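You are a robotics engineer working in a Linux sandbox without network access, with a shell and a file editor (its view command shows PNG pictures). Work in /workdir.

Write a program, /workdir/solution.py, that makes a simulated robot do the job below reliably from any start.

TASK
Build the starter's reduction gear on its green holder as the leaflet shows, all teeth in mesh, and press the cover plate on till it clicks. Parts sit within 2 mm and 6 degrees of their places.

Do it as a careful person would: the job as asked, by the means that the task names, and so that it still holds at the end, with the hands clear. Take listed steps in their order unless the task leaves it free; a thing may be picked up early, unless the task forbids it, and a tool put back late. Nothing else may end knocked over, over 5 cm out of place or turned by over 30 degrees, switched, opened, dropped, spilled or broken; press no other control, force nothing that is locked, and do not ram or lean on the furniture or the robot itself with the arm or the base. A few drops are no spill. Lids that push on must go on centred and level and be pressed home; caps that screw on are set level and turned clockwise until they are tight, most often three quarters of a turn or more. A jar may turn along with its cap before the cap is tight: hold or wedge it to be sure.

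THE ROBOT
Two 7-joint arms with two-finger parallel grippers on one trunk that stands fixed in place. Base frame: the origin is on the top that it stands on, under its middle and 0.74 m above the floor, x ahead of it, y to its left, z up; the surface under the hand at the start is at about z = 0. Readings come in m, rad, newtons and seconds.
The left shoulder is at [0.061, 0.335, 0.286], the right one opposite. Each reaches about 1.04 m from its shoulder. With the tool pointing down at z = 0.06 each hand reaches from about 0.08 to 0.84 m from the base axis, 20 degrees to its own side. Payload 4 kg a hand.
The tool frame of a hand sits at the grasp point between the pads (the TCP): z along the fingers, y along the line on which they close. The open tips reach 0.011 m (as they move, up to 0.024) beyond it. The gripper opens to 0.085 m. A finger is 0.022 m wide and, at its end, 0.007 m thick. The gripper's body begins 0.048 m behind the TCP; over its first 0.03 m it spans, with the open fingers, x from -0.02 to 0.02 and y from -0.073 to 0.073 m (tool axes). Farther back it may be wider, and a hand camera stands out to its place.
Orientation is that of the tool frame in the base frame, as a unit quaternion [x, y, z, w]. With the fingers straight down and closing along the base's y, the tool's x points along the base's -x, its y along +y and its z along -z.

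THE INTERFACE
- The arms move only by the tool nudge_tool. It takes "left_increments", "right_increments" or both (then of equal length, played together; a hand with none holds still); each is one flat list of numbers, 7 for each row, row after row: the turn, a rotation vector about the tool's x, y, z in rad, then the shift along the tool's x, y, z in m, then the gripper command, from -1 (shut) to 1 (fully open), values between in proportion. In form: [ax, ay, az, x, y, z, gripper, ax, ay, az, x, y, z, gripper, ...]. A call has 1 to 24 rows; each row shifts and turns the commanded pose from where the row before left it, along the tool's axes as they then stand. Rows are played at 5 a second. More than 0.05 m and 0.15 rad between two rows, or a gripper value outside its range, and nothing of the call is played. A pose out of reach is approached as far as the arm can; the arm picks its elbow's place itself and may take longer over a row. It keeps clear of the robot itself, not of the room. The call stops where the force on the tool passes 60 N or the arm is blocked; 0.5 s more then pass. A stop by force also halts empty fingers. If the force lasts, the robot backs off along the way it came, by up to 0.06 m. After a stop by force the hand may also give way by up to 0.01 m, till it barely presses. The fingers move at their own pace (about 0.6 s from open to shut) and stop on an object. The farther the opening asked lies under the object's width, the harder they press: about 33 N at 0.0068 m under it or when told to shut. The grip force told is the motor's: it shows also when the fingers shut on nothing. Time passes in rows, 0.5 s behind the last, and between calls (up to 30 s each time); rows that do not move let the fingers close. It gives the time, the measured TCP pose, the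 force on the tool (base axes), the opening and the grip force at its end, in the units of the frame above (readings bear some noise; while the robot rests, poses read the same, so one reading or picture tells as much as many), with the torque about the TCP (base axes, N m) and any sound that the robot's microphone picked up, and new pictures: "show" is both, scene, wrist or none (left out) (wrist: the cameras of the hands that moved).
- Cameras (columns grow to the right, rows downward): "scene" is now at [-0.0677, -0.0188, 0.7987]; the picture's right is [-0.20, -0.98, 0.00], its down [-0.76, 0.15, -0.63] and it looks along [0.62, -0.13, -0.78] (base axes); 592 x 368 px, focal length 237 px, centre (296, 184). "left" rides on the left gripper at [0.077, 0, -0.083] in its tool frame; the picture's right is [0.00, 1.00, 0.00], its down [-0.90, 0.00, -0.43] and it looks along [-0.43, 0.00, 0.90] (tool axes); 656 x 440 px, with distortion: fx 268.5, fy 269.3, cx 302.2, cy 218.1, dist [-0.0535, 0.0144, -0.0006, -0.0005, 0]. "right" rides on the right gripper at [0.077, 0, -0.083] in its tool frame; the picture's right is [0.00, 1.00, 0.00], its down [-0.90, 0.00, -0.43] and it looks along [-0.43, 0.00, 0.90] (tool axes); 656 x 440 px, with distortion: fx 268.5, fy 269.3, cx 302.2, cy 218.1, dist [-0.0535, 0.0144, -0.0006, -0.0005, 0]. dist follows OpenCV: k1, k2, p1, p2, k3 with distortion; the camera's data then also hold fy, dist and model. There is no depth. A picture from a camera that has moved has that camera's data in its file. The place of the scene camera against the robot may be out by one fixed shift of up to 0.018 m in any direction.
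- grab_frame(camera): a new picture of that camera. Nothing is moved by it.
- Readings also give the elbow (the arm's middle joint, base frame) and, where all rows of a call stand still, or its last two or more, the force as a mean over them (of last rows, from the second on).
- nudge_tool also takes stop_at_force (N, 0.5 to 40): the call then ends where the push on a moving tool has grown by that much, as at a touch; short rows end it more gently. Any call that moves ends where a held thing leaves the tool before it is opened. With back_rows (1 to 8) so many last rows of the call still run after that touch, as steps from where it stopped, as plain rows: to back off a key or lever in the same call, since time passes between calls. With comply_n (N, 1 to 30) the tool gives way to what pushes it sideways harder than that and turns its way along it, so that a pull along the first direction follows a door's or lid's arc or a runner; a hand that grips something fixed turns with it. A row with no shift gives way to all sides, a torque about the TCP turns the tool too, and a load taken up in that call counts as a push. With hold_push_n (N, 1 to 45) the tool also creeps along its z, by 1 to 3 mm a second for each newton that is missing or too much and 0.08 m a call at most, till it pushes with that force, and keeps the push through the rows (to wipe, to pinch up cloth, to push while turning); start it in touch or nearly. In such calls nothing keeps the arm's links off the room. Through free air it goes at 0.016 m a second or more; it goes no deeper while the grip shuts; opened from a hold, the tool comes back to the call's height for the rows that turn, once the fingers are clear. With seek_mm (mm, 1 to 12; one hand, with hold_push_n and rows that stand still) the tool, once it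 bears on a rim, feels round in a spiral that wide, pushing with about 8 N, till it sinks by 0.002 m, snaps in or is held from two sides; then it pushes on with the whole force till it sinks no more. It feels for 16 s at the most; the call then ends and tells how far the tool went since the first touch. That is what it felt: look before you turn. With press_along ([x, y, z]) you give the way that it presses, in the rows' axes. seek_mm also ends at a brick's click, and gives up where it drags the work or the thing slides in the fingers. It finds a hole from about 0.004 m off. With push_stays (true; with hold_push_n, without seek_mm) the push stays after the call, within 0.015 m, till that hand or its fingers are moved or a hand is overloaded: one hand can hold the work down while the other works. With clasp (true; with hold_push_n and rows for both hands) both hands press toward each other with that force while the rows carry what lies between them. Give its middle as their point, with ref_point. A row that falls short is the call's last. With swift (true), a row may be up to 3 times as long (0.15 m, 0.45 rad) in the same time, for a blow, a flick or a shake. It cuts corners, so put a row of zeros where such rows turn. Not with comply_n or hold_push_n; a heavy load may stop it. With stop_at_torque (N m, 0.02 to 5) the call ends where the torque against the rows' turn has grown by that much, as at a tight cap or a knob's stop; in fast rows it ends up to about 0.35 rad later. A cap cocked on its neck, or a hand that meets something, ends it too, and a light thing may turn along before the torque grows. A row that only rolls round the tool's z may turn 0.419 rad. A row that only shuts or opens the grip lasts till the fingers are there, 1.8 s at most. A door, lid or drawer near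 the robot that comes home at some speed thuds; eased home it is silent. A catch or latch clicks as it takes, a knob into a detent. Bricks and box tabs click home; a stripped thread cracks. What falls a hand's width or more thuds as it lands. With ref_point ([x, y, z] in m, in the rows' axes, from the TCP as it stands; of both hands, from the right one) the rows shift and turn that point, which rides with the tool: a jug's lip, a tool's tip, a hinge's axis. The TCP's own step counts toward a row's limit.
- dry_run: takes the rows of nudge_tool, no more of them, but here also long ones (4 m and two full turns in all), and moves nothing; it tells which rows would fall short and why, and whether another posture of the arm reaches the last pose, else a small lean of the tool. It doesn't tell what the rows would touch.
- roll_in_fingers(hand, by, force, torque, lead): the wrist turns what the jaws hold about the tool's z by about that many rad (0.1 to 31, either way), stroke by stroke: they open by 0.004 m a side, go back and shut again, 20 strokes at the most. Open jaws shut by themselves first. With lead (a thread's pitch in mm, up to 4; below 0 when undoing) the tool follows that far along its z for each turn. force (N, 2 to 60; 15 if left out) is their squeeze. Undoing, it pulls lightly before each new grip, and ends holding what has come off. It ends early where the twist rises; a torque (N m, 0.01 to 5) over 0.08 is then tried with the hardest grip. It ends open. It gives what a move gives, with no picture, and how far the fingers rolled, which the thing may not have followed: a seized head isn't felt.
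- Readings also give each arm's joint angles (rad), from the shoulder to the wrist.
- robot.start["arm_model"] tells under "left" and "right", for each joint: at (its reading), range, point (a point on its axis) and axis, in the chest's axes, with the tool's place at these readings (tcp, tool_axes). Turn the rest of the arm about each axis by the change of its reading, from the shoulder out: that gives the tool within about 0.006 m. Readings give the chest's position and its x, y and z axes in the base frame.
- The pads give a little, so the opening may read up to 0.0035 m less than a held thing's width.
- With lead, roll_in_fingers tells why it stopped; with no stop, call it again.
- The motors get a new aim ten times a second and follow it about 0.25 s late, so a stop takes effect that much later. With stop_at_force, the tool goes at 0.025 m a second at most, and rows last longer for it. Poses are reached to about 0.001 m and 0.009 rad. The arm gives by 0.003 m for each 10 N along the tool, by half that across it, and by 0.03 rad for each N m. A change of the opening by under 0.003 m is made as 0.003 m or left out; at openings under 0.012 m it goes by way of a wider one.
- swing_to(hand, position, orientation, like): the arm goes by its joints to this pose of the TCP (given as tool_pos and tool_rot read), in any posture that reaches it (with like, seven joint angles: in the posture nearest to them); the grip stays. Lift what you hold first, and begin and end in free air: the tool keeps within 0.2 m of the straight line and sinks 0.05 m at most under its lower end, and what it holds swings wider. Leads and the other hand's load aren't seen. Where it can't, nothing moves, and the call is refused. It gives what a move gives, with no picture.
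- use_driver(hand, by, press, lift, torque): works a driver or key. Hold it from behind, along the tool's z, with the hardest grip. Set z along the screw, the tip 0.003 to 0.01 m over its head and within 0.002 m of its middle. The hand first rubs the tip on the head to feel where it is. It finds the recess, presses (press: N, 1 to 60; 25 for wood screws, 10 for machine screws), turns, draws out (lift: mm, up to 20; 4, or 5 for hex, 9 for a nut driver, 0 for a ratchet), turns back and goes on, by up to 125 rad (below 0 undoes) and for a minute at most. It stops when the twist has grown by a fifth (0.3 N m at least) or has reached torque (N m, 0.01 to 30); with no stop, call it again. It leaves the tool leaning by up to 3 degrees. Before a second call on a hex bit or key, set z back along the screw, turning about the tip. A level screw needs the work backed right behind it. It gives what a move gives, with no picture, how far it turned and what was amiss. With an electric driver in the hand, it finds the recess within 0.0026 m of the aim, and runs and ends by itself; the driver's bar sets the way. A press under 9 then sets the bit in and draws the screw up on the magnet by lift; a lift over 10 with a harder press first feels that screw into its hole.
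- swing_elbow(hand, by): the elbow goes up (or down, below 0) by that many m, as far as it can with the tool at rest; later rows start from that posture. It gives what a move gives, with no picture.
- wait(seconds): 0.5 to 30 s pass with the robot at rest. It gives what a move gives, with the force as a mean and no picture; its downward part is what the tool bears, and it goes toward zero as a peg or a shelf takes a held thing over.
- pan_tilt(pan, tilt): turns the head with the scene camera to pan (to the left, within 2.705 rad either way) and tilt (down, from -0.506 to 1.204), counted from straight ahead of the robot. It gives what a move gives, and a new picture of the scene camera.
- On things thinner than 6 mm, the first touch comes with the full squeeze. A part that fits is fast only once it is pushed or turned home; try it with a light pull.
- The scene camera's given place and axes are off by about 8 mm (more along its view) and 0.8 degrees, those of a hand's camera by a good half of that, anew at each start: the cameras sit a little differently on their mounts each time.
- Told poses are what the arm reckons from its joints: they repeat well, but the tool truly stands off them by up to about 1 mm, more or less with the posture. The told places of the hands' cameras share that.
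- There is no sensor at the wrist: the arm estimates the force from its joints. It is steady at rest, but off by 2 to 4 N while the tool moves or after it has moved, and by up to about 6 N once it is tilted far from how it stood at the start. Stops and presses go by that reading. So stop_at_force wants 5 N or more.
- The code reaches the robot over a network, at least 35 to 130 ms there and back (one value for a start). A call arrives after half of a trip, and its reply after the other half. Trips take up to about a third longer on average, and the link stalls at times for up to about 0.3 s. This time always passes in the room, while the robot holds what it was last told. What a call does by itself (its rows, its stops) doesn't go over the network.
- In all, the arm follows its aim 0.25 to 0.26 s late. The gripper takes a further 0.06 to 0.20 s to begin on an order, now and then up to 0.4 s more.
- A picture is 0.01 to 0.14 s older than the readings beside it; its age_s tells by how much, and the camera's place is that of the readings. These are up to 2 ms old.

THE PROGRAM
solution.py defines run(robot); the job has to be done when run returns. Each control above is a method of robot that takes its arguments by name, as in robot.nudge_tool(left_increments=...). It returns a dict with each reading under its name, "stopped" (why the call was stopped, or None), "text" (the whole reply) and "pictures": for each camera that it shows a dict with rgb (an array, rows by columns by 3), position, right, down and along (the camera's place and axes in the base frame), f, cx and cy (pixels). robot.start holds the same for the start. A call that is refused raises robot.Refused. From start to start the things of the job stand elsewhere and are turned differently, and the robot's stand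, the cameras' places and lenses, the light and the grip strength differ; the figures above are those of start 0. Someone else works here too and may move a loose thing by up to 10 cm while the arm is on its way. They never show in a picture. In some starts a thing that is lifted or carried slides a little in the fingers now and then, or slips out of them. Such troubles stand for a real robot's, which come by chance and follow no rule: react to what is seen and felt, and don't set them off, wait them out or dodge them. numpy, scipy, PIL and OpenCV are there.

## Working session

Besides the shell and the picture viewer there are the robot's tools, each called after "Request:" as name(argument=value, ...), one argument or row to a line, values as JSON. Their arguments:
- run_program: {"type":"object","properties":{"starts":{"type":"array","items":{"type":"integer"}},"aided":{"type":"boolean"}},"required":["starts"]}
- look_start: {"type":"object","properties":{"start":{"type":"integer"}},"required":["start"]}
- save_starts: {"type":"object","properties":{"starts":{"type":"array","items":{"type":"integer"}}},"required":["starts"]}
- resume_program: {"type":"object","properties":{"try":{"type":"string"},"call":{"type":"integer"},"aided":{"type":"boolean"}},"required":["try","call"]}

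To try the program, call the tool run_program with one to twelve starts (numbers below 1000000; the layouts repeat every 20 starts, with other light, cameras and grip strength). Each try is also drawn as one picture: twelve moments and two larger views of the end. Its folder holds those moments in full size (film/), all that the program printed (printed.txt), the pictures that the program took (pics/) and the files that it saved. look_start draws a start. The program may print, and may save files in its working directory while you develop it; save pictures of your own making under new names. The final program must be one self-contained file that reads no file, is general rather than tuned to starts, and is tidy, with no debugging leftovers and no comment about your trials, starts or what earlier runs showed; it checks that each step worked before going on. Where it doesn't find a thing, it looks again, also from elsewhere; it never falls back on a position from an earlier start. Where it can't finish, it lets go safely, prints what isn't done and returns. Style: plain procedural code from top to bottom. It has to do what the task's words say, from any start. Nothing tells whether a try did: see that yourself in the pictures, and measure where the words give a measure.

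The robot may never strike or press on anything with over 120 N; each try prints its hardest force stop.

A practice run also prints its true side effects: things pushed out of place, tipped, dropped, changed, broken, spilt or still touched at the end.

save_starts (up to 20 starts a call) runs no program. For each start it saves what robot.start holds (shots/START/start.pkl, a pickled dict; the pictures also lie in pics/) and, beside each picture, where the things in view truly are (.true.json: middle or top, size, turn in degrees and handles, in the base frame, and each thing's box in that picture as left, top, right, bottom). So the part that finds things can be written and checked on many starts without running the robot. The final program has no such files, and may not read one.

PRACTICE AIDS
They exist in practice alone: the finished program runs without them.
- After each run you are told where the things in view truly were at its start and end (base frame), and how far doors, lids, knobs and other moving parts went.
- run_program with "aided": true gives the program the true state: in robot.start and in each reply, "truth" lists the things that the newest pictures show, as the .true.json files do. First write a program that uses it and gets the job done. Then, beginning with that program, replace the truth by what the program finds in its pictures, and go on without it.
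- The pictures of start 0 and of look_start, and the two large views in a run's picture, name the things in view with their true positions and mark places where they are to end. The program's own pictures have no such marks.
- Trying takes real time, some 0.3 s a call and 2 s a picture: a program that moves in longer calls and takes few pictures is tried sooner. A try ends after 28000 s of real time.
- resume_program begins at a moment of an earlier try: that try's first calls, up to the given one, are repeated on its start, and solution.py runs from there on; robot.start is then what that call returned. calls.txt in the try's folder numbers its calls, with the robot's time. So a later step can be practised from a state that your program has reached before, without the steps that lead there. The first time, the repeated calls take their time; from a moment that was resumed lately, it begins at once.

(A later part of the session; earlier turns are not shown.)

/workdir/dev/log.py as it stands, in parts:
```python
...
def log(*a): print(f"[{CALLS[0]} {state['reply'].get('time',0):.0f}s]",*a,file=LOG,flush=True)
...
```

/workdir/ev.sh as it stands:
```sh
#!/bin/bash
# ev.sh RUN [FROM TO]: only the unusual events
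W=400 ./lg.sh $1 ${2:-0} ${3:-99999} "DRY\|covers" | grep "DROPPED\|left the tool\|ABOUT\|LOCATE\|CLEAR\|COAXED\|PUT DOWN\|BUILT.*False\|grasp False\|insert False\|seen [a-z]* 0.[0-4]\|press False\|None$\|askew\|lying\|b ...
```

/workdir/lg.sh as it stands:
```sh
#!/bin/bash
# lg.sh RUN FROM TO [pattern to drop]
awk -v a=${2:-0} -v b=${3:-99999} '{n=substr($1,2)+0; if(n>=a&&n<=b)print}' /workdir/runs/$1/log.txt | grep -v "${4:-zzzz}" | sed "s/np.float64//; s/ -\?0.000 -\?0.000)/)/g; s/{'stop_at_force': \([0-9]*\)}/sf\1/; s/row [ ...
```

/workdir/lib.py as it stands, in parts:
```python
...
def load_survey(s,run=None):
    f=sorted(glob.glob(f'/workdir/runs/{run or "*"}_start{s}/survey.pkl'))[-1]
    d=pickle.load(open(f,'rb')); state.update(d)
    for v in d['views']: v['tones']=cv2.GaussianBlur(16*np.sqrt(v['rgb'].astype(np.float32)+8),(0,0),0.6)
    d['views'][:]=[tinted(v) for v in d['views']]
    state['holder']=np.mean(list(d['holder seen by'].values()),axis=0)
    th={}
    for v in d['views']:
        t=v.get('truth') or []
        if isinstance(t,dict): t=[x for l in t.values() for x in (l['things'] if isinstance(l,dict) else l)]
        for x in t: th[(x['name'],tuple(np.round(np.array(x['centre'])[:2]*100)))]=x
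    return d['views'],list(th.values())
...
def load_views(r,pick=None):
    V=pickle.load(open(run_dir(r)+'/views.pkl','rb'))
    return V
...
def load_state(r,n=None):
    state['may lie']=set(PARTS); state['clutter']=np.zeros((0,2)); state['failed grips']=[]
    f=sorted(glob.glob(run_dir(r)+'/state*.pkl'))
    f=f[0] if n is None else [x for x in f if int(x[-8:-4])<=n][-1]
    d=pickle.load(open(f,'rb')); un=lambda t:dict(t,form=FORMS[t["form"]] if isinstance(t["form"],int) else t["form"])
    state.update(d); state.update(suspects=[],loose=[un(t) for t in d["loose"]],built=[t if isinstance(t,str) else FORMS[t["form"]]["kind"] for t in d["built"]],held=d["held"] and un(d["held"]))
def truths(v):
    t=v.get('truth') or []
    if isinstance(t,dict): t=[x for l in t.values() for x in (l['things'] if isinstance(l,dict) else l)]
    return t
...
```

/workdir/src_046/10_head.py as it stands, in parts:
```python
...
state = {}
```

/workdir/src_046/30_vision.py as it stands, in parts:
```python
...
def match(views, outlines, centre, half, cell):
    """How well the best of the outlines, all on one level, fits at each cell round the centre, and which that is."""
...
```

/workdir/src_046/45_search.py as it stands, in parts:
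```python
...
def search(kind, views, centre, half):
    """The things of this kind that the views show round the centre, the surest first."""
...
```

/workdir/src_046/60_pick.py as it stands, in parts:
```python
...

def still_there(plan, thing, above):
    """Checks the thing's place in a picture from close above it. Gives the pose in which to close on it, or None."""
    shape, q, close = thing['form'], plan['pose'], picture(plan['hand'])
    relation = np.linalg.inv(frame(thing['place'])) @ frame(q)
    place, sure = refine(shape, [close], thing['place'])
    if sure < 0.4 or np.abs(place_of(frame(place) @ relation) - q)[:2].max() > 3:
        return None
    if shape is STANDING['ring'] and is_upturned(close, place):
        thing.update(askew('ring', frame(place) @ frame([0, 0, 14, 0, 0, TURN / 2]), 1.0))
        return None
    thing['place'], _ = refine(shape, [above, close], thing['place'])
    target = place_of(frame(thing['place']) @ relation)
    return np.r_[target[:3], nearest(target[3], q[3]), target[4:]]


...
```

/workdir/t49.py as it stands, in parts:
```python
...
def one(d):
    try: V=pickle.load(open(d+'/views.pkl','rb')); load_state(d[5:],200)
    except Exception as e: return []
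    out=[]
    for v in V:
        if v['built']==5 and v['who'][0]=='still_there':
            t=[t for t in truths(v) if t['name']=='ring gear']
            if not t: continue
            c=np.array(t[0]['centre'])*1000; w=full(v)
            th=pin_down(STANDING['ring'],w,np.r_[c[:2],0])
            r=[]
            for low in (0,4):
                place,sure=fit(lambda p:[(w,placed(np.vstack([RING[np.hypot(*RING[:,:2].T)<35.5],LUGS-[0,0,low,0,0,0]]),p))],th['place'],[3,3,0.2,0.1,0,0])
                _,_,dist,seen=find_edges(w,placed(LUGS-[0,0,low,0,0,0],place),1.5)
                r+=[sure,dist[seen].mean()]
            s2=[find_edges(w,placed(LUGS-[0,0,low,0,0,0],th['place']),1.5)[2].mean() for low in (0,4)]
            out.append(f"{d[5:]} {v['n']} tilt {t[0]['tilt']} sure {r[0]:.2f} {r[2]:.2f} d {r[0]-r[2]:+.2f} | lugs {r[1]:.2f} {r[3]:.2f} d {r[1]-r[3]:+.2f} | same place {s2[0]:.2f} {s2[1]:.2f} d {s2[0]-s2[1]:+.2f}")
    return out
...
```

```bash
cd /workdir && W=190 ./lg.sh 046_start233 318 470 'DRY'
```

```text
[324] choose bush (right, (192.8 -96.7 31.8 | -3.491), 0, 11.0, 23.0, deep 4.8)
[326] revisit bush (192.8 -96.7 0.1 | 0.000) -> (bush, (192.4 -96.5 -0.0 | 0.000), (0.92))
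[327] choose bush (right, (192.4 -96.5 31.7 | -3.491), 0, 11.0, 23.0, deep 4.8)
[330] play move r (192.0 -96.5 51.0 | -3.489 0.000 0.002) e (-0.4 -0.0 0.5 | 0.001 0.000 0.002) F [0.9, 1.1, 0.8] w 22.8 sf12  
[330] refine 1 (-0.1 -0.0 -0.1 | 0.000) 0.76
[330] refine 2 (-0.1 0.0 -0.1 | 0.000) 0.81
[331] play move r (192.2 -96.7 31.1 | -3.489 0.000 0.002) e (-0.2 -0.2 -0.5 | 0.001 0.000 0.002) F [0.3, -0.4, 1.1] w 22.8 sf9  
[334] grasp True w 10.8 (-0.3 0.0 -32.5 | -2.793)
[337] DROPPED bush seat (254.2 -44.6 142.7 | -3.489 0.000 0.002) w 3.2
[344] ABOUT (254.2 -44.6 142.7 | -3.489 0.000 0.002) bush(468,66)0.89 bush(326,-64)0.99 bush(193,-97)0.98  suspects 
[345] choose bush (right, (326.2 -63.9 31.8 | -1.047), 0, 11.0, 23.0, deep 4.8)
[347] revisit bush (326.2 -63.9 0.1 | 0.000) -> (bush, (326.1 -63.7 -0.0 | 0.000), (0.94))
[348] choose bush (right, (326.1 -63.7 31.7 | -1.047), 0, 11.0, 23.0, deep 4.8)
[351] play move r (326.3 -63.8 50.7 | -1.049 0.002 -0.004) e (0.2 -0.1 0.2 | -0.002 0.002 -0.004) F [0.7, 1.1, 1.2] w 23.6 sf12  
[351] refine 1 (-0.4 0.6 0.1 | 0.000) 0.78
[351] refine 2 (-0.1 0.2 -0.5 | 0.000) 0.82
[352] play move r (325.5 -63.6 31.4 | -1.047 0.000 0.004) e (-0.5 -0.1 0.2 | -0.000 0.000 0.004) F [1.6, 0.2, 0.2] w 23.6 sf9  
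[355] grasp True w 10.8 (0.2 0.0 -32.0 | 1.047)
[360] play move r (376.5 60.1 117.5 | -1.047 0.003 0.001) e (0.1 -0.1 -0.1 | -0.000 0.002 0.001) F [0.9, 0.6, 1.5] w 10.8 sf6  
[360] insert True (0.1 -0.1 8.4 | -0.000 0.002 0.001)
[364] play move r (376.1 59.5 127.2 | -1.047 0.003 0.001) e (-0.4 -0.5 -0.6 | -0.000 0.003 0.001) F [0.7, 0.0, 1.0] w 0.0 sf8  
[365] play move r (376.6 60.2 114.0 | -1.047 -0.004 0.000) e (0.1 0.2 2.2 | -0.000 -0.004 0.000) F [-1.1, 0.8, 6.5] w 0.0 sf7  
[367] press False                                
[375] gear [ 0.08  0.11 -0.   -0.01] pin 0.010
[375] LOCATE bush 0.73 [376.84  59.38  82.46] tilt 5 TRUE [([0.376, 0.06, 0.083], 0)]
[376] choose bush-askew (right, (370.0 61.7 109.0 | -3.129 -0.101 0.094), 1, (11.0), np.float64(16.8), deep 4.2)
[380] play move r (369.8 63.3 126.7 | -3.130 -0.105 0.092) e (-0.2 -0.1 -0.4 | -0.002 -0.003 -0.003) F [1.4, 0.9, 1.1] w 16.8 sf12  
[381] play move r (369.8 61.7 108.8 | -3.131 -0.101 0.100) e (-0.2 -0.0 -0.2 | -0.002 0.001 0.005) F [1.4, -0.4, 0.8] w 16.8 sf9  
[384] grasp True w 10.8 (-17.9 -7.7 -108.1 | 3.119 -0.099 0.096)
[388] play move r (235.9 210.0 39.1 | -3.138 -0.122 0.002) e (-0.4 -0.2 -0.4 | 0.004 -0.001 0.002) F [-0.1, 0.7, 0.2] w 10.8 sf9  
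[389] play move r (236.2 210.2 33.4 | -3.138 -0.120 -0.000) e (-0.1 -0.0 0.9 | 0.004 0.001 -0.000) F [0.7, 1.5, 3.1] w 10.8 sf6  
[393] PUT DOWN [242.61 210.24   7.81]
[398] ABOUT (242.6 210.2 7.8 | ) bush(468,66)0.89 bush(193,-97)0.98 bush(243,211)0.99  suspects 
[404] gear [-0.01  0.27 -0.   -0.01] pin -0.083
[404] LOCATE bush 0.02 [317.88 116.26 107.62] tilt 85 TRUE []
[404] CLEAR False
[409] ABOUT (376.2 59.7 132.9 | -1.047 -0.005 -0.001) bush(193,-97)0.98 bush(243,211)0.99 bush(469,67)0.97  suspects 
[410] choose bush (right, (468.5 66.9 31.8 | -2.443), 0, 11.0, 23.0, deep 4.8)
[412] revisit bush (468.5 66.9 0.1 | 0.000) -> (bush, (468.6 66.9 0.0 | 0.000), (0.93))
[413] choose bush (right, (468.6 66.9 31.7 | -2.443), 0, 11.0, 23.0, deep 4.8)
[416] play move r (468.2 66.8 49.8 | -2.447 -0.004 0.001) e (-0.4 -0.1 -0.7 | -0.004 -0.004 0.001) F [-0.7, -0.7, 1.9] w 23.2 sf12  
[416] refine 1 (0.3 0.4 0.2 | 0.000) 0.82
[416] refine 2 (0.1 0.1 -0.3 | 0.000) 0.85
[417] play move r (468.4 66.4 31.0 | -2.437 -0.004 0.000) e (-0.2 -0.7 -0.4 | 0.006 -0.004 0.000) F [-0.2, 1.9, 2.2] w 23.2 sf9  
[420] grasp True w 10.8 (-0.7 0.0 -31.6 | 2.443 -0.003 0.003)
[426] play move r (376.2 58.2 117.6 | -2.446 -0.001 -0.003) e (0.3 -0.4 -0.0 | -0.002 0.003 -0.003) F [-0.7, 0.8, 0.9] w 10.8 sf6  
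[426] insert True (0.3 -0.4 9.0 | -0.002 0.003 -0.003)
[430] play move r (376.5 59.1 127.7 | -2.446 -0.002 -0.001) e (0.1 0.1 -0.1 | -0.001 -0.002 -0.001) F [-0.1, 0.1, 1.0] w 0.0 sf8  
[431] play move r (376.1 59.0 114.4 | -2.446 -0.002 -0.001) e (-0.3 0.0 2.6 | -0.001 -0.002 -0.001) F [-1.5, 0.9, 4.0] w 0.0 sf7  TOUCH
[433] press True                                                                               
[435] gear [ 0.13  0.23 -0.   -0.01] pin -0.134
[435] seen bush 1.00
[435] BUILT bush True real 1119
[442] choose bush (right, (242.9 211.2 31.8 | -1.047), 0, 11.0, 23.0, deep 4.8)
[444] revisit bush (242.9 211.2 0.1 | 0.000) -> (bush, (242.8 211.1 0.0 | 0.000), (0.94))
[445] choose bush (right, (242.8 211.1 31.7 | -1.047), 0, 11.0, 23.0, deep 4.8)
[448] play move r (242.9 211.3 50.4 | -1.047 -0.002 0.004) e (0.1 0.2 -0.1 | -0.000 -0.002 0.004) F [-0.4, 0.9, 0.9] w 22.8 sf12  
[448] refine 1 (-0.7 1.0 0.1 | 0.000) 0.79
[448] refine 2 (-0.2 0.2 -0.8 | 0.000) 0.79
[449] play move r (242.8 211.7 31.4 | -1.047 -0.000 -0.004) e (0.2 0.3 0.5 | -0.000 -0.000 -0.004) F [0.1, 1.2, 1.7] w 22.8 sf9  
[452] grasp True w 10.8 (0.3 0.0 -32.4 | 1.047 -0.001 -0.001)
[460] play move r (350.4 77.6 117.4 | -1.047 0.000 0.004) e (-0.2 -0.5 -0.2 | -0.000 -0.001 0.004) F [0.3, 0.5, 1.4] w 10.8 sf6  
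[460] insert True (-0.2 -0.5 8.0 | -0.000 -0.001 0.004)
[464] play move r (351.1 78.1 127.7 | -1.047 0.001 0.002) e (0.4 0.2 -0.1 | -0.000 0.001 0.002) F [-0.4, 1.8, 2.2] w 0.0 sf8  
[465] play move r (351.0 77.5 114.4 | -1.047 0.001 0.002) e (0.3 -0.4 2.6 | -0.000 0.001 0.002) F [-0.7, 0.9, 7.2] w 0.0 sf7  
[466] play move r (351.0 77.6 114.3 | -1.047 0.001 0.002) e (0.3 -0.3 2.5 | -0.000 0.001 0.002) F [-1.8, -1.7, 12.7] w 0.0 sf7  
[468] play move r (350.6 77.7 129.0 | -1.047 0.001 -0.003) e (-0.4 0.1 -6.0 | -0.000 -0.000 -0.004) F [0.1, 0.4, 2.9] w 0.0 {}  
[469] press False                        
```

```bash
cd /workdir && W=190 ./lg.sh 046_start233 753 900 'DRY'
```

```text
[753] gear [ 0.07 -0.06 -0.   -0.01] pin -0.261
[753] LOCATE bush 0.05 [316.74  14.42  94.13] tilt 44 TRUE []
[753] CLEAR False
[759] ABOUT (353.0 79.0 135.0 | -0.694 -0.001 0.005) bush(169,241)0.98 bush-lying(428,224)0.53 bush(242,-57)0.98 bush(169,-150)0.98  suspects (110,-4)0.61 (98,-14)0.61 (113,-11)0.61
[760] choose bush (right, (241.9 -57.2 31.8 | -0.698), 0, 11.0, 23.0, deep 4.8)
[762] revisit bush (241.9 -57.2 0.1 | 0.000) -> (bush, (241.7 -57.8 -0.0 | 0.000), (0.94))
[763] choose bush (right, (241.7 -57.8 31.7 | -0.698), 0, 11.0, 23.0, deep 4.8)
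[766] play move r (241.5 -57.6 50.4 | -0.696 0.002 -0.001) e (-0.2 0.2 -0.1 | 0.002 0.002 -0.001) F [-0.7, 1.8, 0.7] w 23.6 sf12  
[766] refine 1 (-1.1 0.7 0.2 | 0.000) 0.81
[766] refine 2 (-0.3 0.2 -0.9 | 0.000) 0.78
[767] play move r (241.3 -57.8 30.9 | -0.696 0.002 -0.001) e (-0.1 -0.1 0.1 | 0.002 0.002 -0.001) F [-0.9, 1.0, -0.9] w 23.6 sf9  
[770] grasp True w 10.8 (0.0 0.0 -31.8 | 0.698 -0.001 -0.001)
[774] play move r (352.4 78.7 119.5 | -0.694 -0.001 -0.002) e (-0.5 0.4 1.9 | 0.004 -0.003 -0.002) F [-1.2, 0.7, 1.0] w 10.8 sf6  TOUCH
[775] play move r (353.3 78.9 117.9 | -0.694 -0.001 -0.002) e (0.4 0.6 0.3 | 0.004 -0.003 -0.002) F [-0.5, -1.3, -0.9] w 10.8 sf6  
[775] insert True (0.4 0.6 9.0 | 0.004 -0.003 -0.002)
[779] play move r (352.6 78.2 127.4 | -0.694 -0.001 -0.002) e (-0.3 -0.1 -0.4 | 0.002 -0.001 -0.002) F [-0.7, 1.9, -0.5] w 0.0 sf8  
[780] play move r (352.7 78.6 114.8 | -0.694 0.002 -0.001) e (-0.2 0.3 3.0 | 0.002 0.002 -0.001) F [-1.3, 0.3, 5.2] w 0.0 sf7  
[781] play move r (352.6 78.4 115.1 | -0.702 0.006 0.004) e (-0.3 0.1 3.3 | -0.006 0.006 0.004) F [0.9, 0.6, 2.2] w 0.0 sf7  TOUCH
[783] press True                                                                                                                                                                              
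[785] gear [-0.04 -0.04 -0.   -0.01] pin -0.272
[785] seen bush 1.00
[785] BUILT bush True real 2060
[792] choose bush (right, (169.2 240.7 31.7 | -2.094), 0, 11.0, 23.0, deep 4.8)
[794] revisit bush (169.2 240.7 0.0 | 0.000) -> (bush, (168.6 240.3 -0.0 | 0.000), (0.93))
[795] choose bush (right, (168.6 240.3 31.7 | -2.094), 0, 11.0, 23.0, deep 4.8)
[798] play move r (168.4 240.6 50.5 | -2.097 -0.001 0.002) e (-0.2 0.3 0.0 | -0.003 -0.001 0.002) F [-0.4, 1.5, 1.4] w 23.2 sf12  
[798] refine 1 (0.1 0.5 0.1 | 0.000) 0.81
[798] refine 2 (-0.0 0.2 -0.4 | 0.000) 0.82
[799] play move r (168.6 241.1 31.3 | -2.097 -0.001 0.002) e (0.1 0.6 -0.0 | -0.003 -0.001 0.002) F [0.2, 1.2, 0.1] w 23.2 sf9  
[802] grasp True w 10.8 (0.6 -0.0 -31.9 | 2.094 -0.000 0.001)
[806] play move r (344.4 47.8 116.9 | -2.096 0.001 -0.002) e (-0.2 0.1 -0.7 | -0.002 0.002 -0.002) F [0.3, 0.2, -0.5] w 10.8 sf6  
[806] insert True (-0.2 0.1 8.0 | -0.002 0.002 -0.002)
[810] play move r (344.4 46.5 127.6 | -2.096 0.001 -0.002) e (0.2 -0.6 -0.2 | -0.001 0.001 -0.002) F [1.4, 3.2, -0.2] w 0.0 sf8  
[811] play move r (344.2 47.2 115.2 | -2.094 0.001 -0.002) e (-0.0 0.1 3.4 | 0.001 0.001 -0.002) F [1.1, 1.7, 2.8] w 0.0 sf7  TOUCH
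[813] press True                  
[815] gear [ 0.07 -0.03 -0.   -0.01] pin -0.277
[815] seen bush 1.00
[815] BUILT bush True real 2105
[822] choose planet (right, (388.1 -72.7 31.4 | -3.840), 0, 24.3, 36.3, deep 4.8)
[824] revisit planet (388.1 -72.7 0.1 | 0.000) -> (planet, (388.7 -74.1 0.1 | 0.146), (0.98))
[825] choose planet (right, (388.7 -74.1 31.4 | -3.693), 0, 24.3, 36.3, deep 4.8)
[828] play move r (389.0 -74.2 50.4 | -3.691 0.001 0.002) e (0.3 -0.1 0.2 | 0.003 0.001 0.002) F [1.1, 1.0, -0.4] w 36.4 sf12  
[828] refine 1 (0.4 0.2 0.0 | 0.000) 0.58
[828] refine 2 (0.0 0.1 0.2 | 0.000) 0.75
[829] play move r (388.4 -74.3 31.3 | -3.691 0.001 0.002) e (-0.3 -0.3 -0.3 | 0.003 0.001 0.002) F [0.6, 1.5, -0.1] w 36.4 sf9  
[832] grasp True w 24.4 (0.1 0.0 -31.5 | -2.443)
[837] play move r (376.2 55.5 117.7 | -3.571) e (0.3 0.4 0.5 | -0.004 -0.001 0.000) F [0.2, 1.1, 1.0] w 24.4 sf6  
[837] insert True (0.3 0.4 9.1 | -0.004 -0.001 0.000)
[841] play move r (375.6 55.3 128.1 | -3.563) e (-0.2 0.2 0.3 | 0.004) F [-1.0, -1.0, -0.3] w 0.0 sf8  
[842] play move r (375.4 55.3 115.0 | -3.571) e (-0.4 0.2 3.2 | -0.004) F [-0.6, 1.4, 2.2] w 0.0 sf7  TOUCH
[844] press True                   
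[846] gear [ 0.   -0.19 -0.   -0.01] pin -0.271
[846] seen planet 1.00
[846] BUILT planet True real 2164
[853] choose planet (right, (443.8 -133.3 30.9 | -2.094), 0, 24.3, 36.3, deep 4.8)
[855] revisit planet (443.8 -133.3 -0.4 | 0.000) -> (planet, (444.9 -133.8 0.1 | 0.013), (0.96))
[856] choose planet (right, (444.9 -133.8 31.4 | -2.081), 0, 24.3, 36.3, deep 4.8)
[859] play move r (445.4 -133.7 49.8 | -2.081 -0.001 -0.003) e (0.5 0.1 -0.4 | -0.000 -0.001 -0.003) F [0.0, 1.6, -1.0] w 36.8 sf12  
[859] refine 1 (0.2 1.1 0.2 | 0.000) 0.92
[859] refine 2 (-0.0 0.2 -1.0 | 0.000) 0.85
[860] play move r (444.6 -134.0 29.7 | -2.083 -0.001 -0.003) e (-0.3 -0.4 -0.7 | -0.002 -0.001 -0.003) F [0.9, 0.9, 0.8] w 36.8 sf9  
[863] grasp True w 24.4 (-0.1 0.0 -30.9 | 2.094 -0.002 0.003)
[869] play move r (352.7 78.1 116.8 | -2.181 -0.004 -0.000) e (-0.3 -0.1 -0.4 | -0.001 -0.001 -0.000) F [1.3, 3.5, 0.6] w 24.4 sf6  
[869] insert True (-0.3 -0.1 8.8 | -0.001 -0.001 -0.000)
[873] play move r (353.0 78.6 127.2 | -2.181 0.003 0.006) e (-0.0 0.4 -0.6 | -0.000 0.003 0.006) F [0.9, 1.8, -0.5] w 0.0 sf8  
[874] play move r (353.1 78.6 114.4 | -2.181 0.002 0.005) e (0.1 0.4 2.6 | -0.000 0.002 0.005) F [-0.1, 1.4, 1.2] w 0.0 sf7  TOUCH
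[876] press True                    
[878] gear [-0.01 -0.04 -0.   -0.01] pin -0.243
[878] seen planet 1.00
[878] BUILT planet True real 2222
[885] choose planet (right, (200.4 75.2 30.9 | -3.491), 0, 24.3, 36.3, deep 4.8)
[887] revisit planet (200.4 75.2 -0.4 | 0.000) -> (planet, (200.0 75.5 0.2 | 0.092), (0.86))
[888] choose planet (right, (200.0 75.5 31.5 | -3.399), 0, 24.3, 36.3, deep 4.8)
[891] play move r (200.3 75.5 50.5 | -3.400 0.000 0.002) e (0.3 -0.0 0.2 | -0.002 0.000 0.002) F [1.3, 2.0, -0.3] w 36.8 sf12  
[891] refine 1 (-0.0 0.1 0.0 | 0.000) 0.44
[891] refine 2 (0.0 0.0 0.1 | 0.000) 0.6
[892] play move r (200.3 75.8 31.7 | -3.400 0.000 0.002) e (0.3 0.3 0.1 | -0.002 0.000 0.002) F [-0.3, 1.5, 0.3] w 36.8 sf9  
[895] grasp True w 24.4 (0.2 -0.0 -31.5 | -2.793)
[899] play move r (344.3 46.6 117.2 | -3.278 0.002 -0.004) e (-0.5 -0.1 0.0 | 0.000 0.001 -0.004) F [1.4, 0.8, 0.5] w 24.4 sf6  
[899] insert True (-0.5 -0.1 8.6 | 0.000 0.001 -0.004)
```

```bash
cd /workdir && W=190 ./lg.sh 046_start233 598 655 'DRY' | grep -v "play move" ; cat lg.sh; cat > t55.py <<'EOF'
# press residuals: the last pose before withdrawing, against the expected top
import glob,re,sys,numpy as np,collections
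R=collections.defaultdict(list)
for d in sorted(sum([glob.glob(f'runs/{p}_*') for p in sys.argv[1:]],[])):
    try: L=open(d+'/log.txt').read().split('\n')
    except: continue
    kinds=[]; cur=None; pend=[]; row=[]
    for l in L:
        m=re.search(r'(press_home|play move|move press_home|bear_down).*?\(([-\d. ]+)\|.*? e \(([-\d. ]+)\|.*F \[(.*?)\].*',l)
        if "'stop_at_force': 7" in l and m:
            z=float(m.group(2).split()[2]); e=float(m.group(3).split()[2]); cur=[z-e+4,z,float(m.group(4).split(',')[2]),0]
        elif 'hold_push_n' in l and 'seek' not in l and cur and m:
            cur[1]=float(m.group(2).split()[2]); cur[2]=float(m.group(4).split(',')[2]); cur[3]+=1
        elif ' press ' in l and cur:
            pend.append((cur[1]-cur[0],'True' in l,cur[3])); cur=None
        elif 'BUILT' in l:
            k=l.split()[3]
            for p in pend: R[k].append(p); row.append(f"{k[:2]}{p[0]:+.1f}{'' if p[1] else '!'}{'*' if p[2] else ''}")
            pend=[]
    print(d[5:],' '.join(row))
for k,v in R.items():
    a=np.array([p[0] for p in v if abs(p[0])<2.5]); print(k,len(a),'mean %.2f sd %.2f min %.1f max %.1f'%(a.mean(),a.std(),a.min(),a.max()))
EOF
python t55.py 043 045 046
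```

```text
[600] press False                                                                                                                       
[608] gear [ 0.03  0.15 -0.   -0.01] pin -0.155
[608] LOCATE bush 0.76 [350.6   78.3   81.75] tilt 5 TRUE [([0.351, 0.078, 0.083], 0), ([0.376, 0.058, 0.083], 0)]
[614] play bear_down r (357.2 62.0 108.1 | -2.181 -0.003 0.001) e (0.3 0.0 -6.4 | 0.000) F [-0.3, 2.2, 0.2] w 0.0 {hold_push_n: 7, stop_at_force: 14}  
[617] COAXED
[623] gear [ 0.06 -0.04 -0.   -0.01] pin -0.190
[623] LOCATE bush 0.79 [351.32  77.27  81.91] tilt 3 TRUE [([0.351, 0.077, 0.083], 0), ([0.376, 0.057, 0.083], 0)]
[624] choose bush-askew (right, (354.6 68.8 105.8 | -1.286 0.032 -0.033), 1, (11.0), np.float64(18.2), deep 5.9)
[631] grasp True w 10.8 (-5.5 2.7 -105.9 | 1.286 -0.042 -0.024)
[640] PUT DOWN [317.61 210.26   7.63]
[645] ABOUT (317.6 210.3 7.6 | ) bush(169,241)0.98 bush-lying(428,224)0.53 bush(319,211)0.99  suspects 
[651] gear [ 0.08 -0.01 -0.   -0.01] pin -0.196
[651] LOCATE bush 0.48 [376.75  55.43  81.74] tilt 12 TRUE [([0.376, 0.056, 0.083], 0)]
[652] choose bush-askew (right, (369.7 61.6 108.6 | -3.307 -0.007 0.180), 1, (11.0), np.float64(14.5), deep 2.8)
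#!/bin/bash
# lg.sh RUN FROM TO [pattern to drop]
awk -v a=${2:-0} -v b=${3:-99999} '{n=substr($1,2)+0; if(n>=a&&n<=b)print}' /workdir/runs/$1/log.txt | grep -v "${4:-zzzz}" | sed "s/np.float64//; s/ -\?0.000 -\?0.000)/)/g; s/{'stop_at_force': \([0-9]*\)}/sf\1/; s/row [0-9]* (\(left\|right\) hand)://; s/the force on the tool changed by as much.*/TOUCH/; s/ [0-9]*s\] */] /; s/'//g" | cut -c1-${W:-190}
043_start67 ca+0.4 ca+0.2 da+0.3 da+0.4 da+0.1 ri+0.5 bu-0.9 bu-0.9 bu-0.7 pl-0.5 pl-0.2 pl-0.6 su+0.5 co+0.4*
043_start69 ca+0.3 ca+0.3 da+0.4 da+0.3 da+0.3 ri+1.4 bu-0.9 bu-0.6 bu-0.9 pl-0.8 pl-0.7 pl-0.7 su+0.4 co+0.3*
043_start70 ca+0.6 ca+0.2 da+0.3 da+0.4 da+0.3 ri+0.4 bu+0.1 bu+0.5 bu-0.6 pl-0.3 pl-0.3 pl+0.0 su+0.3 co+0.8*
043_start71 ca+0.3 ca+0.5 da+0.5 da+0.3 da+0.5 ri+1.0 bu+0.4 bu-0.6 bu+0.4 pl-0.5 pl-0.5 pl+0.3 su+0.4 co+0.7*
043_start72 ca+0.8 ca+0.4 da+0.4 da+0.3 da+0.3 ri-0.6* bu+0.1 bu-0.7 bu-0.6 pl+0.3 pl-0.7 pl-0.9 su+0.4 co+0.4* co+0.7*
043_start76 ca+0.2 ca+0.4 da+0.4 da+0.3 da+0.5 ri+0.2 bu-0.8 bu-0.5 bu-0.7 pl-0.5 pl-0.6 pl-0.5 su+0.0 co+0.6*
043_start78 ca+0.4 ca+0.1 da-0.1 da+0.1 da+0.4 ri+0.3 bu+0.2 bu-0.9 bu-0.5 pl-0.7 pl-1.0 pl-1.0 su+0.1 co+0.4*
043_start79 ca+0.4 ca+0.2 da+0.3 da+0.3 da+0.3 ri+0.2 bu-0.8 bu-0.7 bu-0.8 pl-0.7 pl-0.6 pl-0.6 su+0.2 co+0.9*
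043_start82 ca+0.4 ca+0.2 da+0.1 da+0.4 da+0.2 ri+0.5 bu+0.2 bu-0.4 bu+0.0 pl-0.6 pl-1.0 pl-0.8 su+0.2 co+0.4*
043_start83 ca+0.3 ca+0.1 da+0.5 da+0.4 da+0.7 ri+0.3 bu+0.1 bu+0.3 bu+0.4 pl+0.0 pl-0.5 pl-1.0 su+0.5 co+0.8*
043_start92 ca+0.1 ca-0.3 da+0.7 da+0.7 da-0.2 ri-0.1 bu+0.1 bu+0.4 bu-0.4 pl+0.0 pl-0.4 pl-0.2 su+0.5 co+1.0*
043_start98 ca+0.3 ca+0.1 da+0.5 da+0.3 da+0.1 ri+0.6 bu+0.1 bu-1.1 bu-0.8 pl-0.7 pl-0.8 pl-0.8 su-0.1 co+0.5*
045_start103 ca+0.7 ca+0.4 da+0.3 da+0.4 da+0.5 ri+0.6 bu-0.6 bu-0.5 bu+0.4 pl-0.4 pl-0.1 pl-0.4 su+1.0* co+0.5*
045_start201 ca+0.2
045_start205 ca+0.5 ca+0.3 da+0.2 da+0.3 da+0.4 ri+0.3 bu-0.6 bu-0.5 bu-0.2 pl-0.8 pl-0.5 pl-0.8
045_start208 ca+0.5 ca+0.4 da+0.4 da+0.6 da+0.5 ri+0.4 bu+0.6 bu-0.7 bu-0.5 pl-0.7 pl-0.9 pl-0.5 su+0.3 co+0.8*
045_start212 
045_start213 ca+0.4 ca+0.3 da+0.3 da+0.1 da+0.3 ri+0.5 bu-0.9 bu-0.7 bu+0.0 pl-0.7 pl-0.8 pl-0.8 su+0.3 co+0.5*
045_start214 ca+0.7 ca+0.5 da+0.7 da+0.6 da+0.7 ri+0.8 bu-0.1 bu-0.5 bu+0.6 pl+0.4 pl-0.4 pl+0.5 su+0.6 co+0.8*
045_start215 ca+0.4 ca+0.2 da+0.5 da+0.3 da+0.3 ri+0.6 bu+0.2 bu-0.5 bu-0.6 pl+0.2 pl-0.6 pl-0.5 su+0.6 co+0.5*
045_start216 ca+0.7 ca+0.5 da+0.2 da+0.5
045_start217 ca+0.5
045_start218 ca+0.6 ca+0.6 da+0.7 da+0.2 da+0.4 ri-0.4* bu-0.6 bu-0.2 bu-0.5 pl+0.0 pl-0.8 pl-0.8 su+0.5 co+0.6*
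045_start219 ca+0.4 ca+0.0 da+0.4 da+0.1 da+0.2 ri+0.3 bu+0.2 bu-0.4 bu-0.4 pl-1.1 pl-0.7 pl-0.5 su+0.5 co+0.8*
046_start232 ca+0.4 ca+0.3 da+0.0 da+0.6 da+0.3 ri+0.1 bu-0.8 bu-0.5 bu-0.8 pl-0.7 pl-0.6 pl-0.7 su+0.1 co+0.5*
046_start233 ca-0.3 ca-0.4 da-0.4 da-0.3 da-1.3 ri+1.4 bu-1.8! bu-1.4 bu-1.5! bu-1.5! bu-1.5! bu-1.5! bu-0.7 bu-0.6 pl-0.8 pl-1.4 pl-1.2 su+0.2 co+0.4*
046_start234 ca+0.0 ca+0.1 da+0.0 da+0.2 da+0.0 ri-0.4* bu-0.9 bu-0.9 bu-1.3 pl-0.9 pl-0.9 pl-0.5 su-0.1 co+0.1*
046_start235 ca+0.5 ca+0.5 da+0.5 da+0.3 da-0.1 ri-0.2 bu-1.3 bu-1.2 bu-0.5 pl-0.3 pl-1.1 pl-0.7 su+4.6!* su-0.6 co+0.0*
046_start236 ca+0.7 ca+0.4 da+0.3 da+0.4 da+0.1 ri+0.5 bu-0.6 bu-0.1 bu-0.5 pl+0.1 pl-0.6 pl-0.8 su+0.4 co+0.6*
046_start237 ca+0.2 ca-0.1 da+0.0 da+0.0 da+0.0 ri+0.2 bu-0.8 bu-0.1 bu-0.6 pl-0.4 pl-0.3 pl-0.3 su+0.6 co+0.8*
046_start238 ca+0.5 ca+0.5 da+0.4 da+0.2 da+0.0 ri+0.4 bu-0.6 bu-0.8 bu-0.4 pl-1.1 pl+0.1 pl-0.5 su+0.1 co+0.5*
046_start239 ca+1.4* ca+0.4 da+0.7 da+0.4 da+0.3 ri+2.0!*
046_start240 ca+0.4 ca+0.6 da+0.5 da+0.6 da+0.4 ri+0.5 bu-0.3 bu-0.6 bu-0.5 pl-0.1 pl-0.4 pl-0.4 su+0.0 co+0.5*
046_start241 ca+3.8!* ca+0.6 ca+0.3 da+0.3 da+0.3 da+0.3 ri+0.3 bu-0.7 bu-0.8 bu-0.8 pl+0.4 pl-0.5 pl-0.6 su+0.5 co+0.6*
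046_start242 ca+0.3 ca+0.1 da-0.1 da+0.4 da+0.3 ri+0.5 bu+0.3 bu-0.8 bu-0.6 pl-0.4 pl-0.6 pl-0.6 su+0.5 co+0.8*
046_start243 ca+0.5 ca+0.5 da+0.4 da+0.2 da+0.6 ri+1.1 bu-0.5 bu-0.3 bu+0.4 pl-0.6 pl+0.3 pl-0.6 su+0.4 co+0.8*
case 35 mean 0.44 sd 0.27 min -0.3 max 1.4
carrier 33 mean 0.27 sd 0.23 min -0.4 max 0.6
damper 98 mean 0.29 sd 0.27 min -1.3 max 0.7
ring 32 mean 0.44 sd 0.53 min -0.6 max 2.0
bush 98 mean -0.49 sd 0.51 min -1.8 max 0.6
planet 93 mean -0.52 sd 0.38 min -1.4 max 0.5
sun 30 mean 0.31 sd 0.29 min -0.6 max 1.0
cover 31 mean 0.58 sd 0.22 min 0.0 max 1.0
```

```bash
cd /workdir && W=170 ./ev.sh 046_start239 | tail -n 60; W=190 ./lg.sh 046_start239 250 330 'DRY'
```

```text
[75] DROPPED case seat (327 12 167 | -3.106) w 0.0
[83] LOCATE case 0.01 [292.61 76.24 125.22] tilt 58 TRUE []
[83] CLEAR False
[88] ABOUT (327 12 167 | -3.106) suspects (198,185)0.88
[94] LOCATE case 0.56 [200.67 179.77 23.08] tilt 179 TRUE [([0.201, 0.188, 0.022], 180)]
[95] choose case-askew (right, (208 170 49 | -0.923 1.091 -0.031), 1, (32.0), np.float64(44.7), deep 10.5)
[106] play move r (185 167 159 | -0.619 0.390 -0.022) w 23 SLIP
[110] PUT DOWN [193.64 161.33 126.66]
[117] ABOUT (193 161 126 | ) suspects (259,96)0.91
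[123] LOCATE case 0.57 [255.08 96.45 22.99] tilt 180 TRUE [([0.261, 0.101, 0.022], 180)]
[124] choose case-askew (right, (243 98 51 | -0.175 -1.063 -0.008), 1, (32.0), np.float64(43.1), deep 9.9)
[141] PUT DOWN [164.11 72 49 ]
[149] ABOUT (164 72 49 | ) case(178,51)0.92 suspects 
[175] play move r (357 9 126 | -1.568) w 69 SLIP
[319] play move r (347 38 135 | -2.118) w 62 SLIP
[327] LOCATE ring 0.07 [377.86 56.96 99.84] tilt 88 TRUE []
[327] CLEAR False
[332] ABOUT (347 38 135 | -2.118) ring(377,109)0.73 suspects 
[356] play set_fingers r (357 10 114 | -1.045) w 52 SLIP
[357] press False thud 
[365] LOCATE ring 0.44 [356.63 9.21 86.16] tilt 3 TRUE [([0.359, 0.006, 0.087], 180)]
[365] choose ring-askew None
[375] COAXED
[381] LOCATE ring 0.43 [355.72 8.45 82.76] tilt 8 TRUE [([0.359, 0.006, 0.087], 180)]
[381] choose ring-askew None
[390] COAXED
[396] LOCATE ring 0.40 [356.32 8 87.13] tilt 6 TRUE [([0.359, 0.005, 0.093], 175)]
[406] COAXED
[412] LOCATE ring 0.41 [356.04 8.04 82.67] tilt 8 TRUE [([0.359, 0.005, 0.087], 180)]
[412] choose ring-askew None
[421] COAXED
[427] LOCATE ring 0.38 [355 7.84 81 ] tilt 8 TRUE [([0.359, 0.005, 0.087], 180)]
[427] choose ring-askew None
[436] COAXED
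[442] LOCATE ring 0.40 [356.17 7.71 82.75] tilt 8 TRUE [([0.359, 0.005, 0.087], 180)]
[451] COAXED
[451] CLEAR False
[456] ABOUT (357 10 135 | -1.047) suspects 
[501] STOCK False
[561] STOCK True
[570] LOCATE ring 0.37 [540.84 659.84 7.89] tilt 99 TRUE []
[577] LOCATE ring 0.32 [-66.85 462.67 30 ] tilt 84 TRUE []
[639] STOCK True
[639] BUILT ring False real 2143
[251] play move r (315.8 -104.9 51.2 | -4.006) e (0.2 -0.1 -0.3 | 0.004) F [0.3, 0.2, 2.1] w 20.3 sf12  
[251] refine 1 (0.1 -0.3 0.1 | 0.007) 0.84
[251] refine 2 (-0.0 -0.1 -0.0 | 0.005) 0.78
[252] play move r (315.5 -105.1 31.2 | -4.006) e (-0.0 -0.2 -0.8 | -0.001) F [0.4, -0.4, 1.0] w 20.3 sf9  
[255] grasp True w 8.4 (-0.0 0.0 -33.3 | -1.571)
[260] play move r (378.3 -28.2 116.0 | -2.608 0.001 -0.004) e (0.0 -0.4 -0.3 | 0.005 0.001 -0.004) F [0.4, 0.4, 1.7] w 8.4 sf6  
[260] insert True (0.0 -0.4 5.9 | 0.005 0.001 -0.004)
[264] play move r (378.0 -27.5 127.2 | -2.608 0.001 -0.004) e (-0.3 0.3 0.1 | 0.002 0.001 -0.004) F [0.8, -0.4, 0.6] w 0.0 sf8  
[265] play move r (378.6 -27.3 115.5 | -2.608 0.001 -0.004) e (0.3 0.5 4.4 | 0.002 0.001 -0.004) F [-1.8, -0.2, 3.5] w 0.0 sf7  TOUCH
[267] press True                   
[269] gear [0.04 0.08 0.   0.  ] pin 0.079
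[269] seen damper 1.00
[269] BUILT damper True real 934
[276] choose damper (right, (393.4 -219.0 31.8 | -2.631), 0, 8.2, 20.2, deep 5.5)
[278] revisit damper (393.4 -219.0 -1.1 | 2.082) -> (damper, (393.9 -217.7 -1.1 | 2.221), (0.68))
[279] choose damper (right, (393.9 -217.7 31.9 | -2.491), 0, 8.2, 20.2, deep 5.5)
[282] play move r (393.9 -218.0 51.2 | -2.492 -0.002 -0.001) e (-0.0 -0.3 -0.2 | -0.001 -0.002 -0.001) F [-0.7, 1.2, 2.4] w 20.3 sf12  
[282] refine 1 (0.2 -0.1 0.0 | -0.004) 0.9
[282] refine 2 (0.1 -0.1 -0.1 | -0.002) 0.78
[283] play move r (394.0 -218.2 31.3 | -2.492 -0.002 -0.001) e (-0.0 -0.5 -0.5 | 0.001 -0.002 -0.001) F [-0.4, 0.0, 1.6] w 20.3 sf9  
[286] grasp True w 8.4 (-0.4 0.0 -32.5 | -1.571 0.000 -0.002)
[291] play move r (377.8 46.8 116.4 | -3.662) e (0.3 0.2 0.1 | 0.001 0.002 0.000) F [0.6, 0.2, 1.5] w 8.4 sf6  
[291] insert True (0.3 0.2 7.1 | 0.001 0.002 0.000)
[295] play move r (377.5 46.4 127.1 | -3.662) e (-0.3 -0.1 0.0 | 0.001) F [0.1, 1.0, 1.9] w 0.0 sf8  
[296] play move r (377.5 46.0 115.4 | -3.662) e (-0.3 -0.5 4.3 | 0.001) F [0.9, -0.8, 3.5] w 0.0 sf7  TOUCH
[298] press True                   
[300] gear [0.19 0.03 0.   0.  ] pin 0.012
[300] seen damper 1.00
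[300] BUILT damper True real 988
[307] choose ring (right, (264.4 316.5 24.2 | -2.355), 0, 70.3, 82.3, deep 5.5)
[309] revisit ring (264.4 316.5 -0.6 | 0.787) -> (ring, (263.9 315.6 -0.5 | 0.789), (0.92))
[310] choose ring (right, (263.9 315.6 24.3 | -2.353), 0, 70.3, 82.3, deep 5.5)
[313] play move r (263.6 315.9 44.0 | -2.353 0.002 0.001) e (-0.3 0.3 0.2 | -0.000 0.002 0.001) F [0.9, 0.1, 2.1] w 82.1 sf12  
[313] refine 1 (0.7 1.0 -0.4 | 0.003) 0.85
[313] refine 2 (0.1 0.2 -1.3 | 0.001) 0.79
[314] play move r (263.2 315.5 22.4 | -2.353 0.002 0.001) e (-0.8 -0.3 -0.5 | -0.001 0.002 0.001) F [1.0, -0.9, 2.1] w 82.1 sf9  
[317] grasp True w 70.5 (-0.4 -0.0 -24.7 | 3.142 0.002 0.000)
[319] play move r (347.8 38.1 135.0 | -2.118 0.006 -0.006) e (-8.5 29.3 0.0 | -0.025 0.004 -0.006) F [1.2, -0.3, 2.0] w 62.1 {}  the held thing left the tool; the commanded pose is now the t
[327] gear [ 0.13 -0.1   0.    0.  ] pin 0.084
[327] LOCATE ring 0.07 [377.86  56.96  99.84] tilt 88 TRUE []
[327] CLEAR False
```

```bash
cd /workdir && W=190 ./lg.sh 046_start239 332 366 'DRY'; cat t35.py; grep -ln is_upturned t*.py
```

```text
[332] ABOUT (347.8 38.1 135.0 | -2.118 0.006 -0.006) ring(377,109)0.73  suspects 
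[333] choose ring (right, (377.3 109.3 23.8 | -1.529), 0, 70.3, 82.3, deep 5.5)
[335] revisit ring (377.3 109.3 -0.9 | 0.566) -> (ring, (376.9 109.3 -0.2 | 0.558), (0.66))
[336] choose ring (right, (376.9 109.3 24.5 | -1.537), 0, 70.3, 82.3, deep 5.5)
[339] play move r (377.2 109.4 43.8 | -1.537 -0.001 0.004) e (0.3 0.1 -0.2 | -0.000 -0.001 0.004) F [-0.4, -0.3, 3.6] w 82.1 sf12  
[339] refine 1 (0.3 1.6 0.3 | -0.003) 0.45
[339] refine 2 (-0.0 -0.0 0.5 | 0.001) 0.46
[340] play move r (377.2 109.4 24.8 | -1.534 -0.003 -0.000) e (0.3 0.1 -0.2 | 0.001 -0.003 -0.000) F [1.1, 0.0, 0.1] w 82.1 sf9  
[343] grasp True w 70.5 (0.1 0.0 -24.5 | 2.094 -0.001 0.002)
[348] play move r (357.4 8.9 112.8 | -1.044 -0.002 0.004) e (1.0 -0.3 4.7 | 0.001 0.000 0.004) F [0.9, 0.5, 1.8] w 70.5 sf6  TOUCH
[349] play move r (355.8 9.7 108.7 | -1.045 -0.006 -0.006) e (-0.6 0.5 0.6 | 0.000 -0.003 -0.006) F [1.4, 2.0, 2.3] w 70.5 sf6  
[349] insert True (-0.6 0.5 7.4 | 0.000 -0.003 -0.006)
[353] play move r (356.0 9.3 122.2 | -1.045 0.002 -0.001) e (-0.5 0.2 -0.1 | 0.000 0.002 -0.001) F [0.0, 1.2, 1.2] w 57.7 sf8  
[354] play move r (356.4 9.4 113.0 | -1.045 0.002 -0.001) e (-0.1 0.3 6.7 | 0.000 0.002 -0.001) F [-0.6, -0.1, 0.7] w 58.0 sf7  TOUCH
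[355] play bear_down r (357.9 10.3 112.3 | -1.047 0.004 0.002) e (1.5 0.9 -0.7 | -0.002 0.002 0.003) F [-0.8, -1.3, 12.7] w 59.2 {hold_push_n: 15}  
[356] play set_fingers r (357.6 10.4 114.0 | -1.045) e (-0.3 0.1 1.7 | 0.002 -0.004 -0.002) F [0.3, -0.6, 4.5] w 52.8 {}  the held thing left the tool; the commanded pose is now the 
[357] press False         thud                            
[365] gear [-0.07 -0.06  0.    0.  ] pin 0.031
[365] LOCATE ring 0.44 [356.63   9.21  86.16] tilt 3 TRUE [([0.359, 0.006, 0.087], 180)]
[365] choose ring-askew None
from lib import *
ims=[]
def add(r,n,lab=''):
    v=[v for v in load_views(r) if v['n']==n][0]
    im=cv2.imdecode(v['png'],1); cv2.putText(im,f"{r} {v['n']} {v['who'][1]} {fmt(v['tool'])}",(2,14),0,0.45,(255,255,0),1); ims.append(im)
for a in sys.argv[1:]:
    r,n=a.split(':'); 
    ns=[v['n'] for v in load_views(r)]; n=min(ns,key=lambda k:abs(k-int(n)))
    add(r,n)
save(ims,2)
```

```bash
cd /workdir && python t35.py 046_start239:335 046_start239:339 046_start239:309 046_start239:313
```

```text
(no output)
```

View /workdir/pics/s.png

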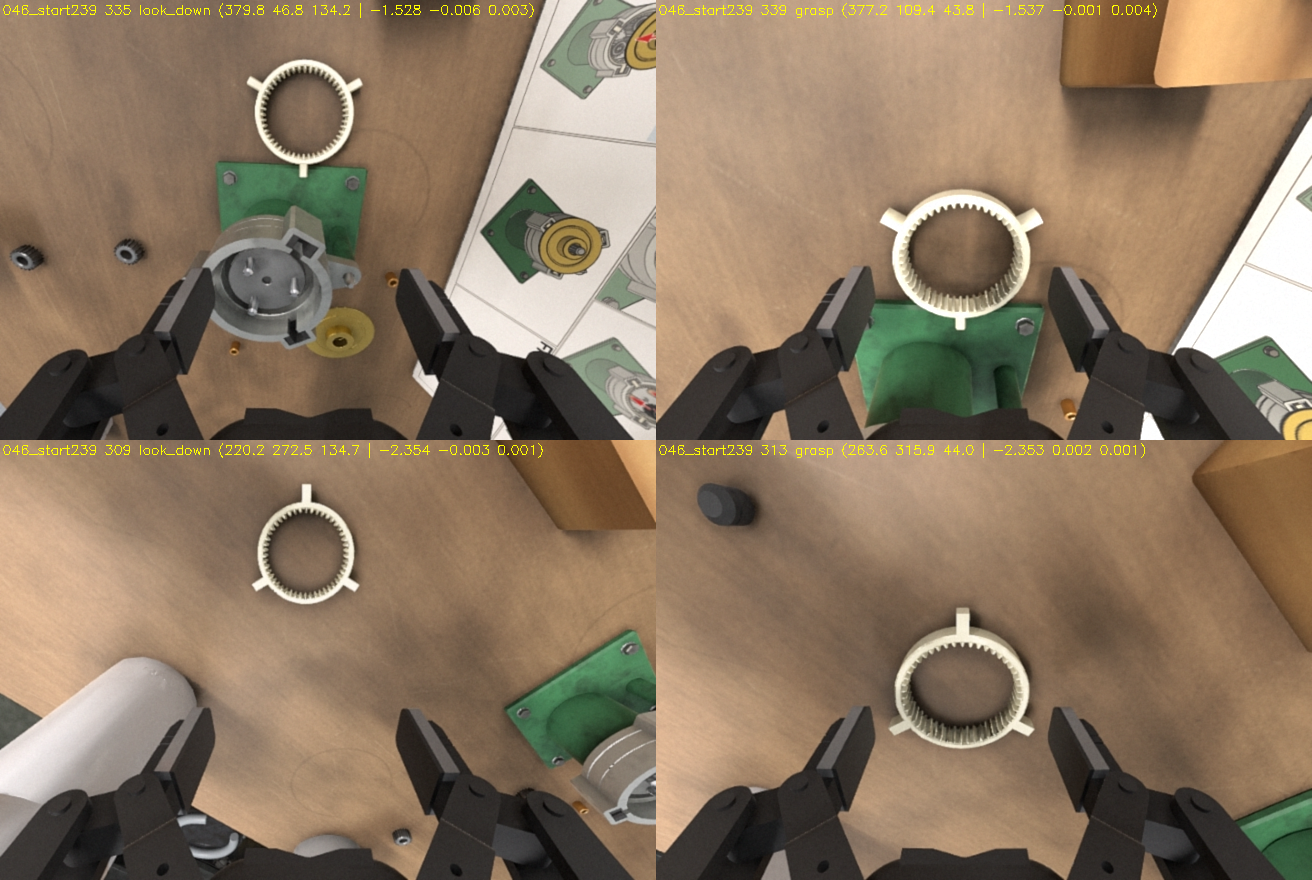

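```bash
cd /workdir && cat > t56.py <<'EOF'
# collect (above, close) picture pairs of the ring with its true attitude
from lib import *
import re
out=[]
for d in sorted(glob.glob('runs/0[234][0-9]_*')):
    if int(d[5:8])<30: continue
    try: V=load_views(d[5:]); L=open(d+'/log.txt').read().split('\n')
    except Exception: continue
    rev={}
    for l in L:
        m=re.match(r'\[(\d+) .*revisit ring .*-> \(.ring., .\((.*?)\)',l)
        if m: rev[int(m.group(1))]=np.array([float(x) for x in m.group(2).replace('|','').split()])
    for n,place in rev.items():
        a=[v for v in V if v['n']==n]; c=[v for v in V if n<v['n']<n+12 and 'still_there' in v['who']]
        if not a or not c: continue
        t=[t for t in truths(c[0]) if t['name']=='ring gear']
        if not t or np.hypot(*(np.array(t[0]['centre'][:2])*1000-place[:2]))>15: continue
        try: load_state(d[5:],n)
        except Exception: continue
        out.append((d[5:],n,np.r_[place,0,0][:6],t[0]['tilt'],a[0],c[0],state['holder seen by']))
pickle.dump(out,open('rings.pkl','wb')); print(len(out),[(o[0],o[1],o[3]) for o in out if o[3]>1])
EOF
python t56.py
```

```text
81 [('041_start58', 450, 180), ('042_start58', 456, 180), ('043_start76', 395, 180), ('043_start78', 248, 180), ('046_start238', 285, 180), ('046_start239', 335, 174)]
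```

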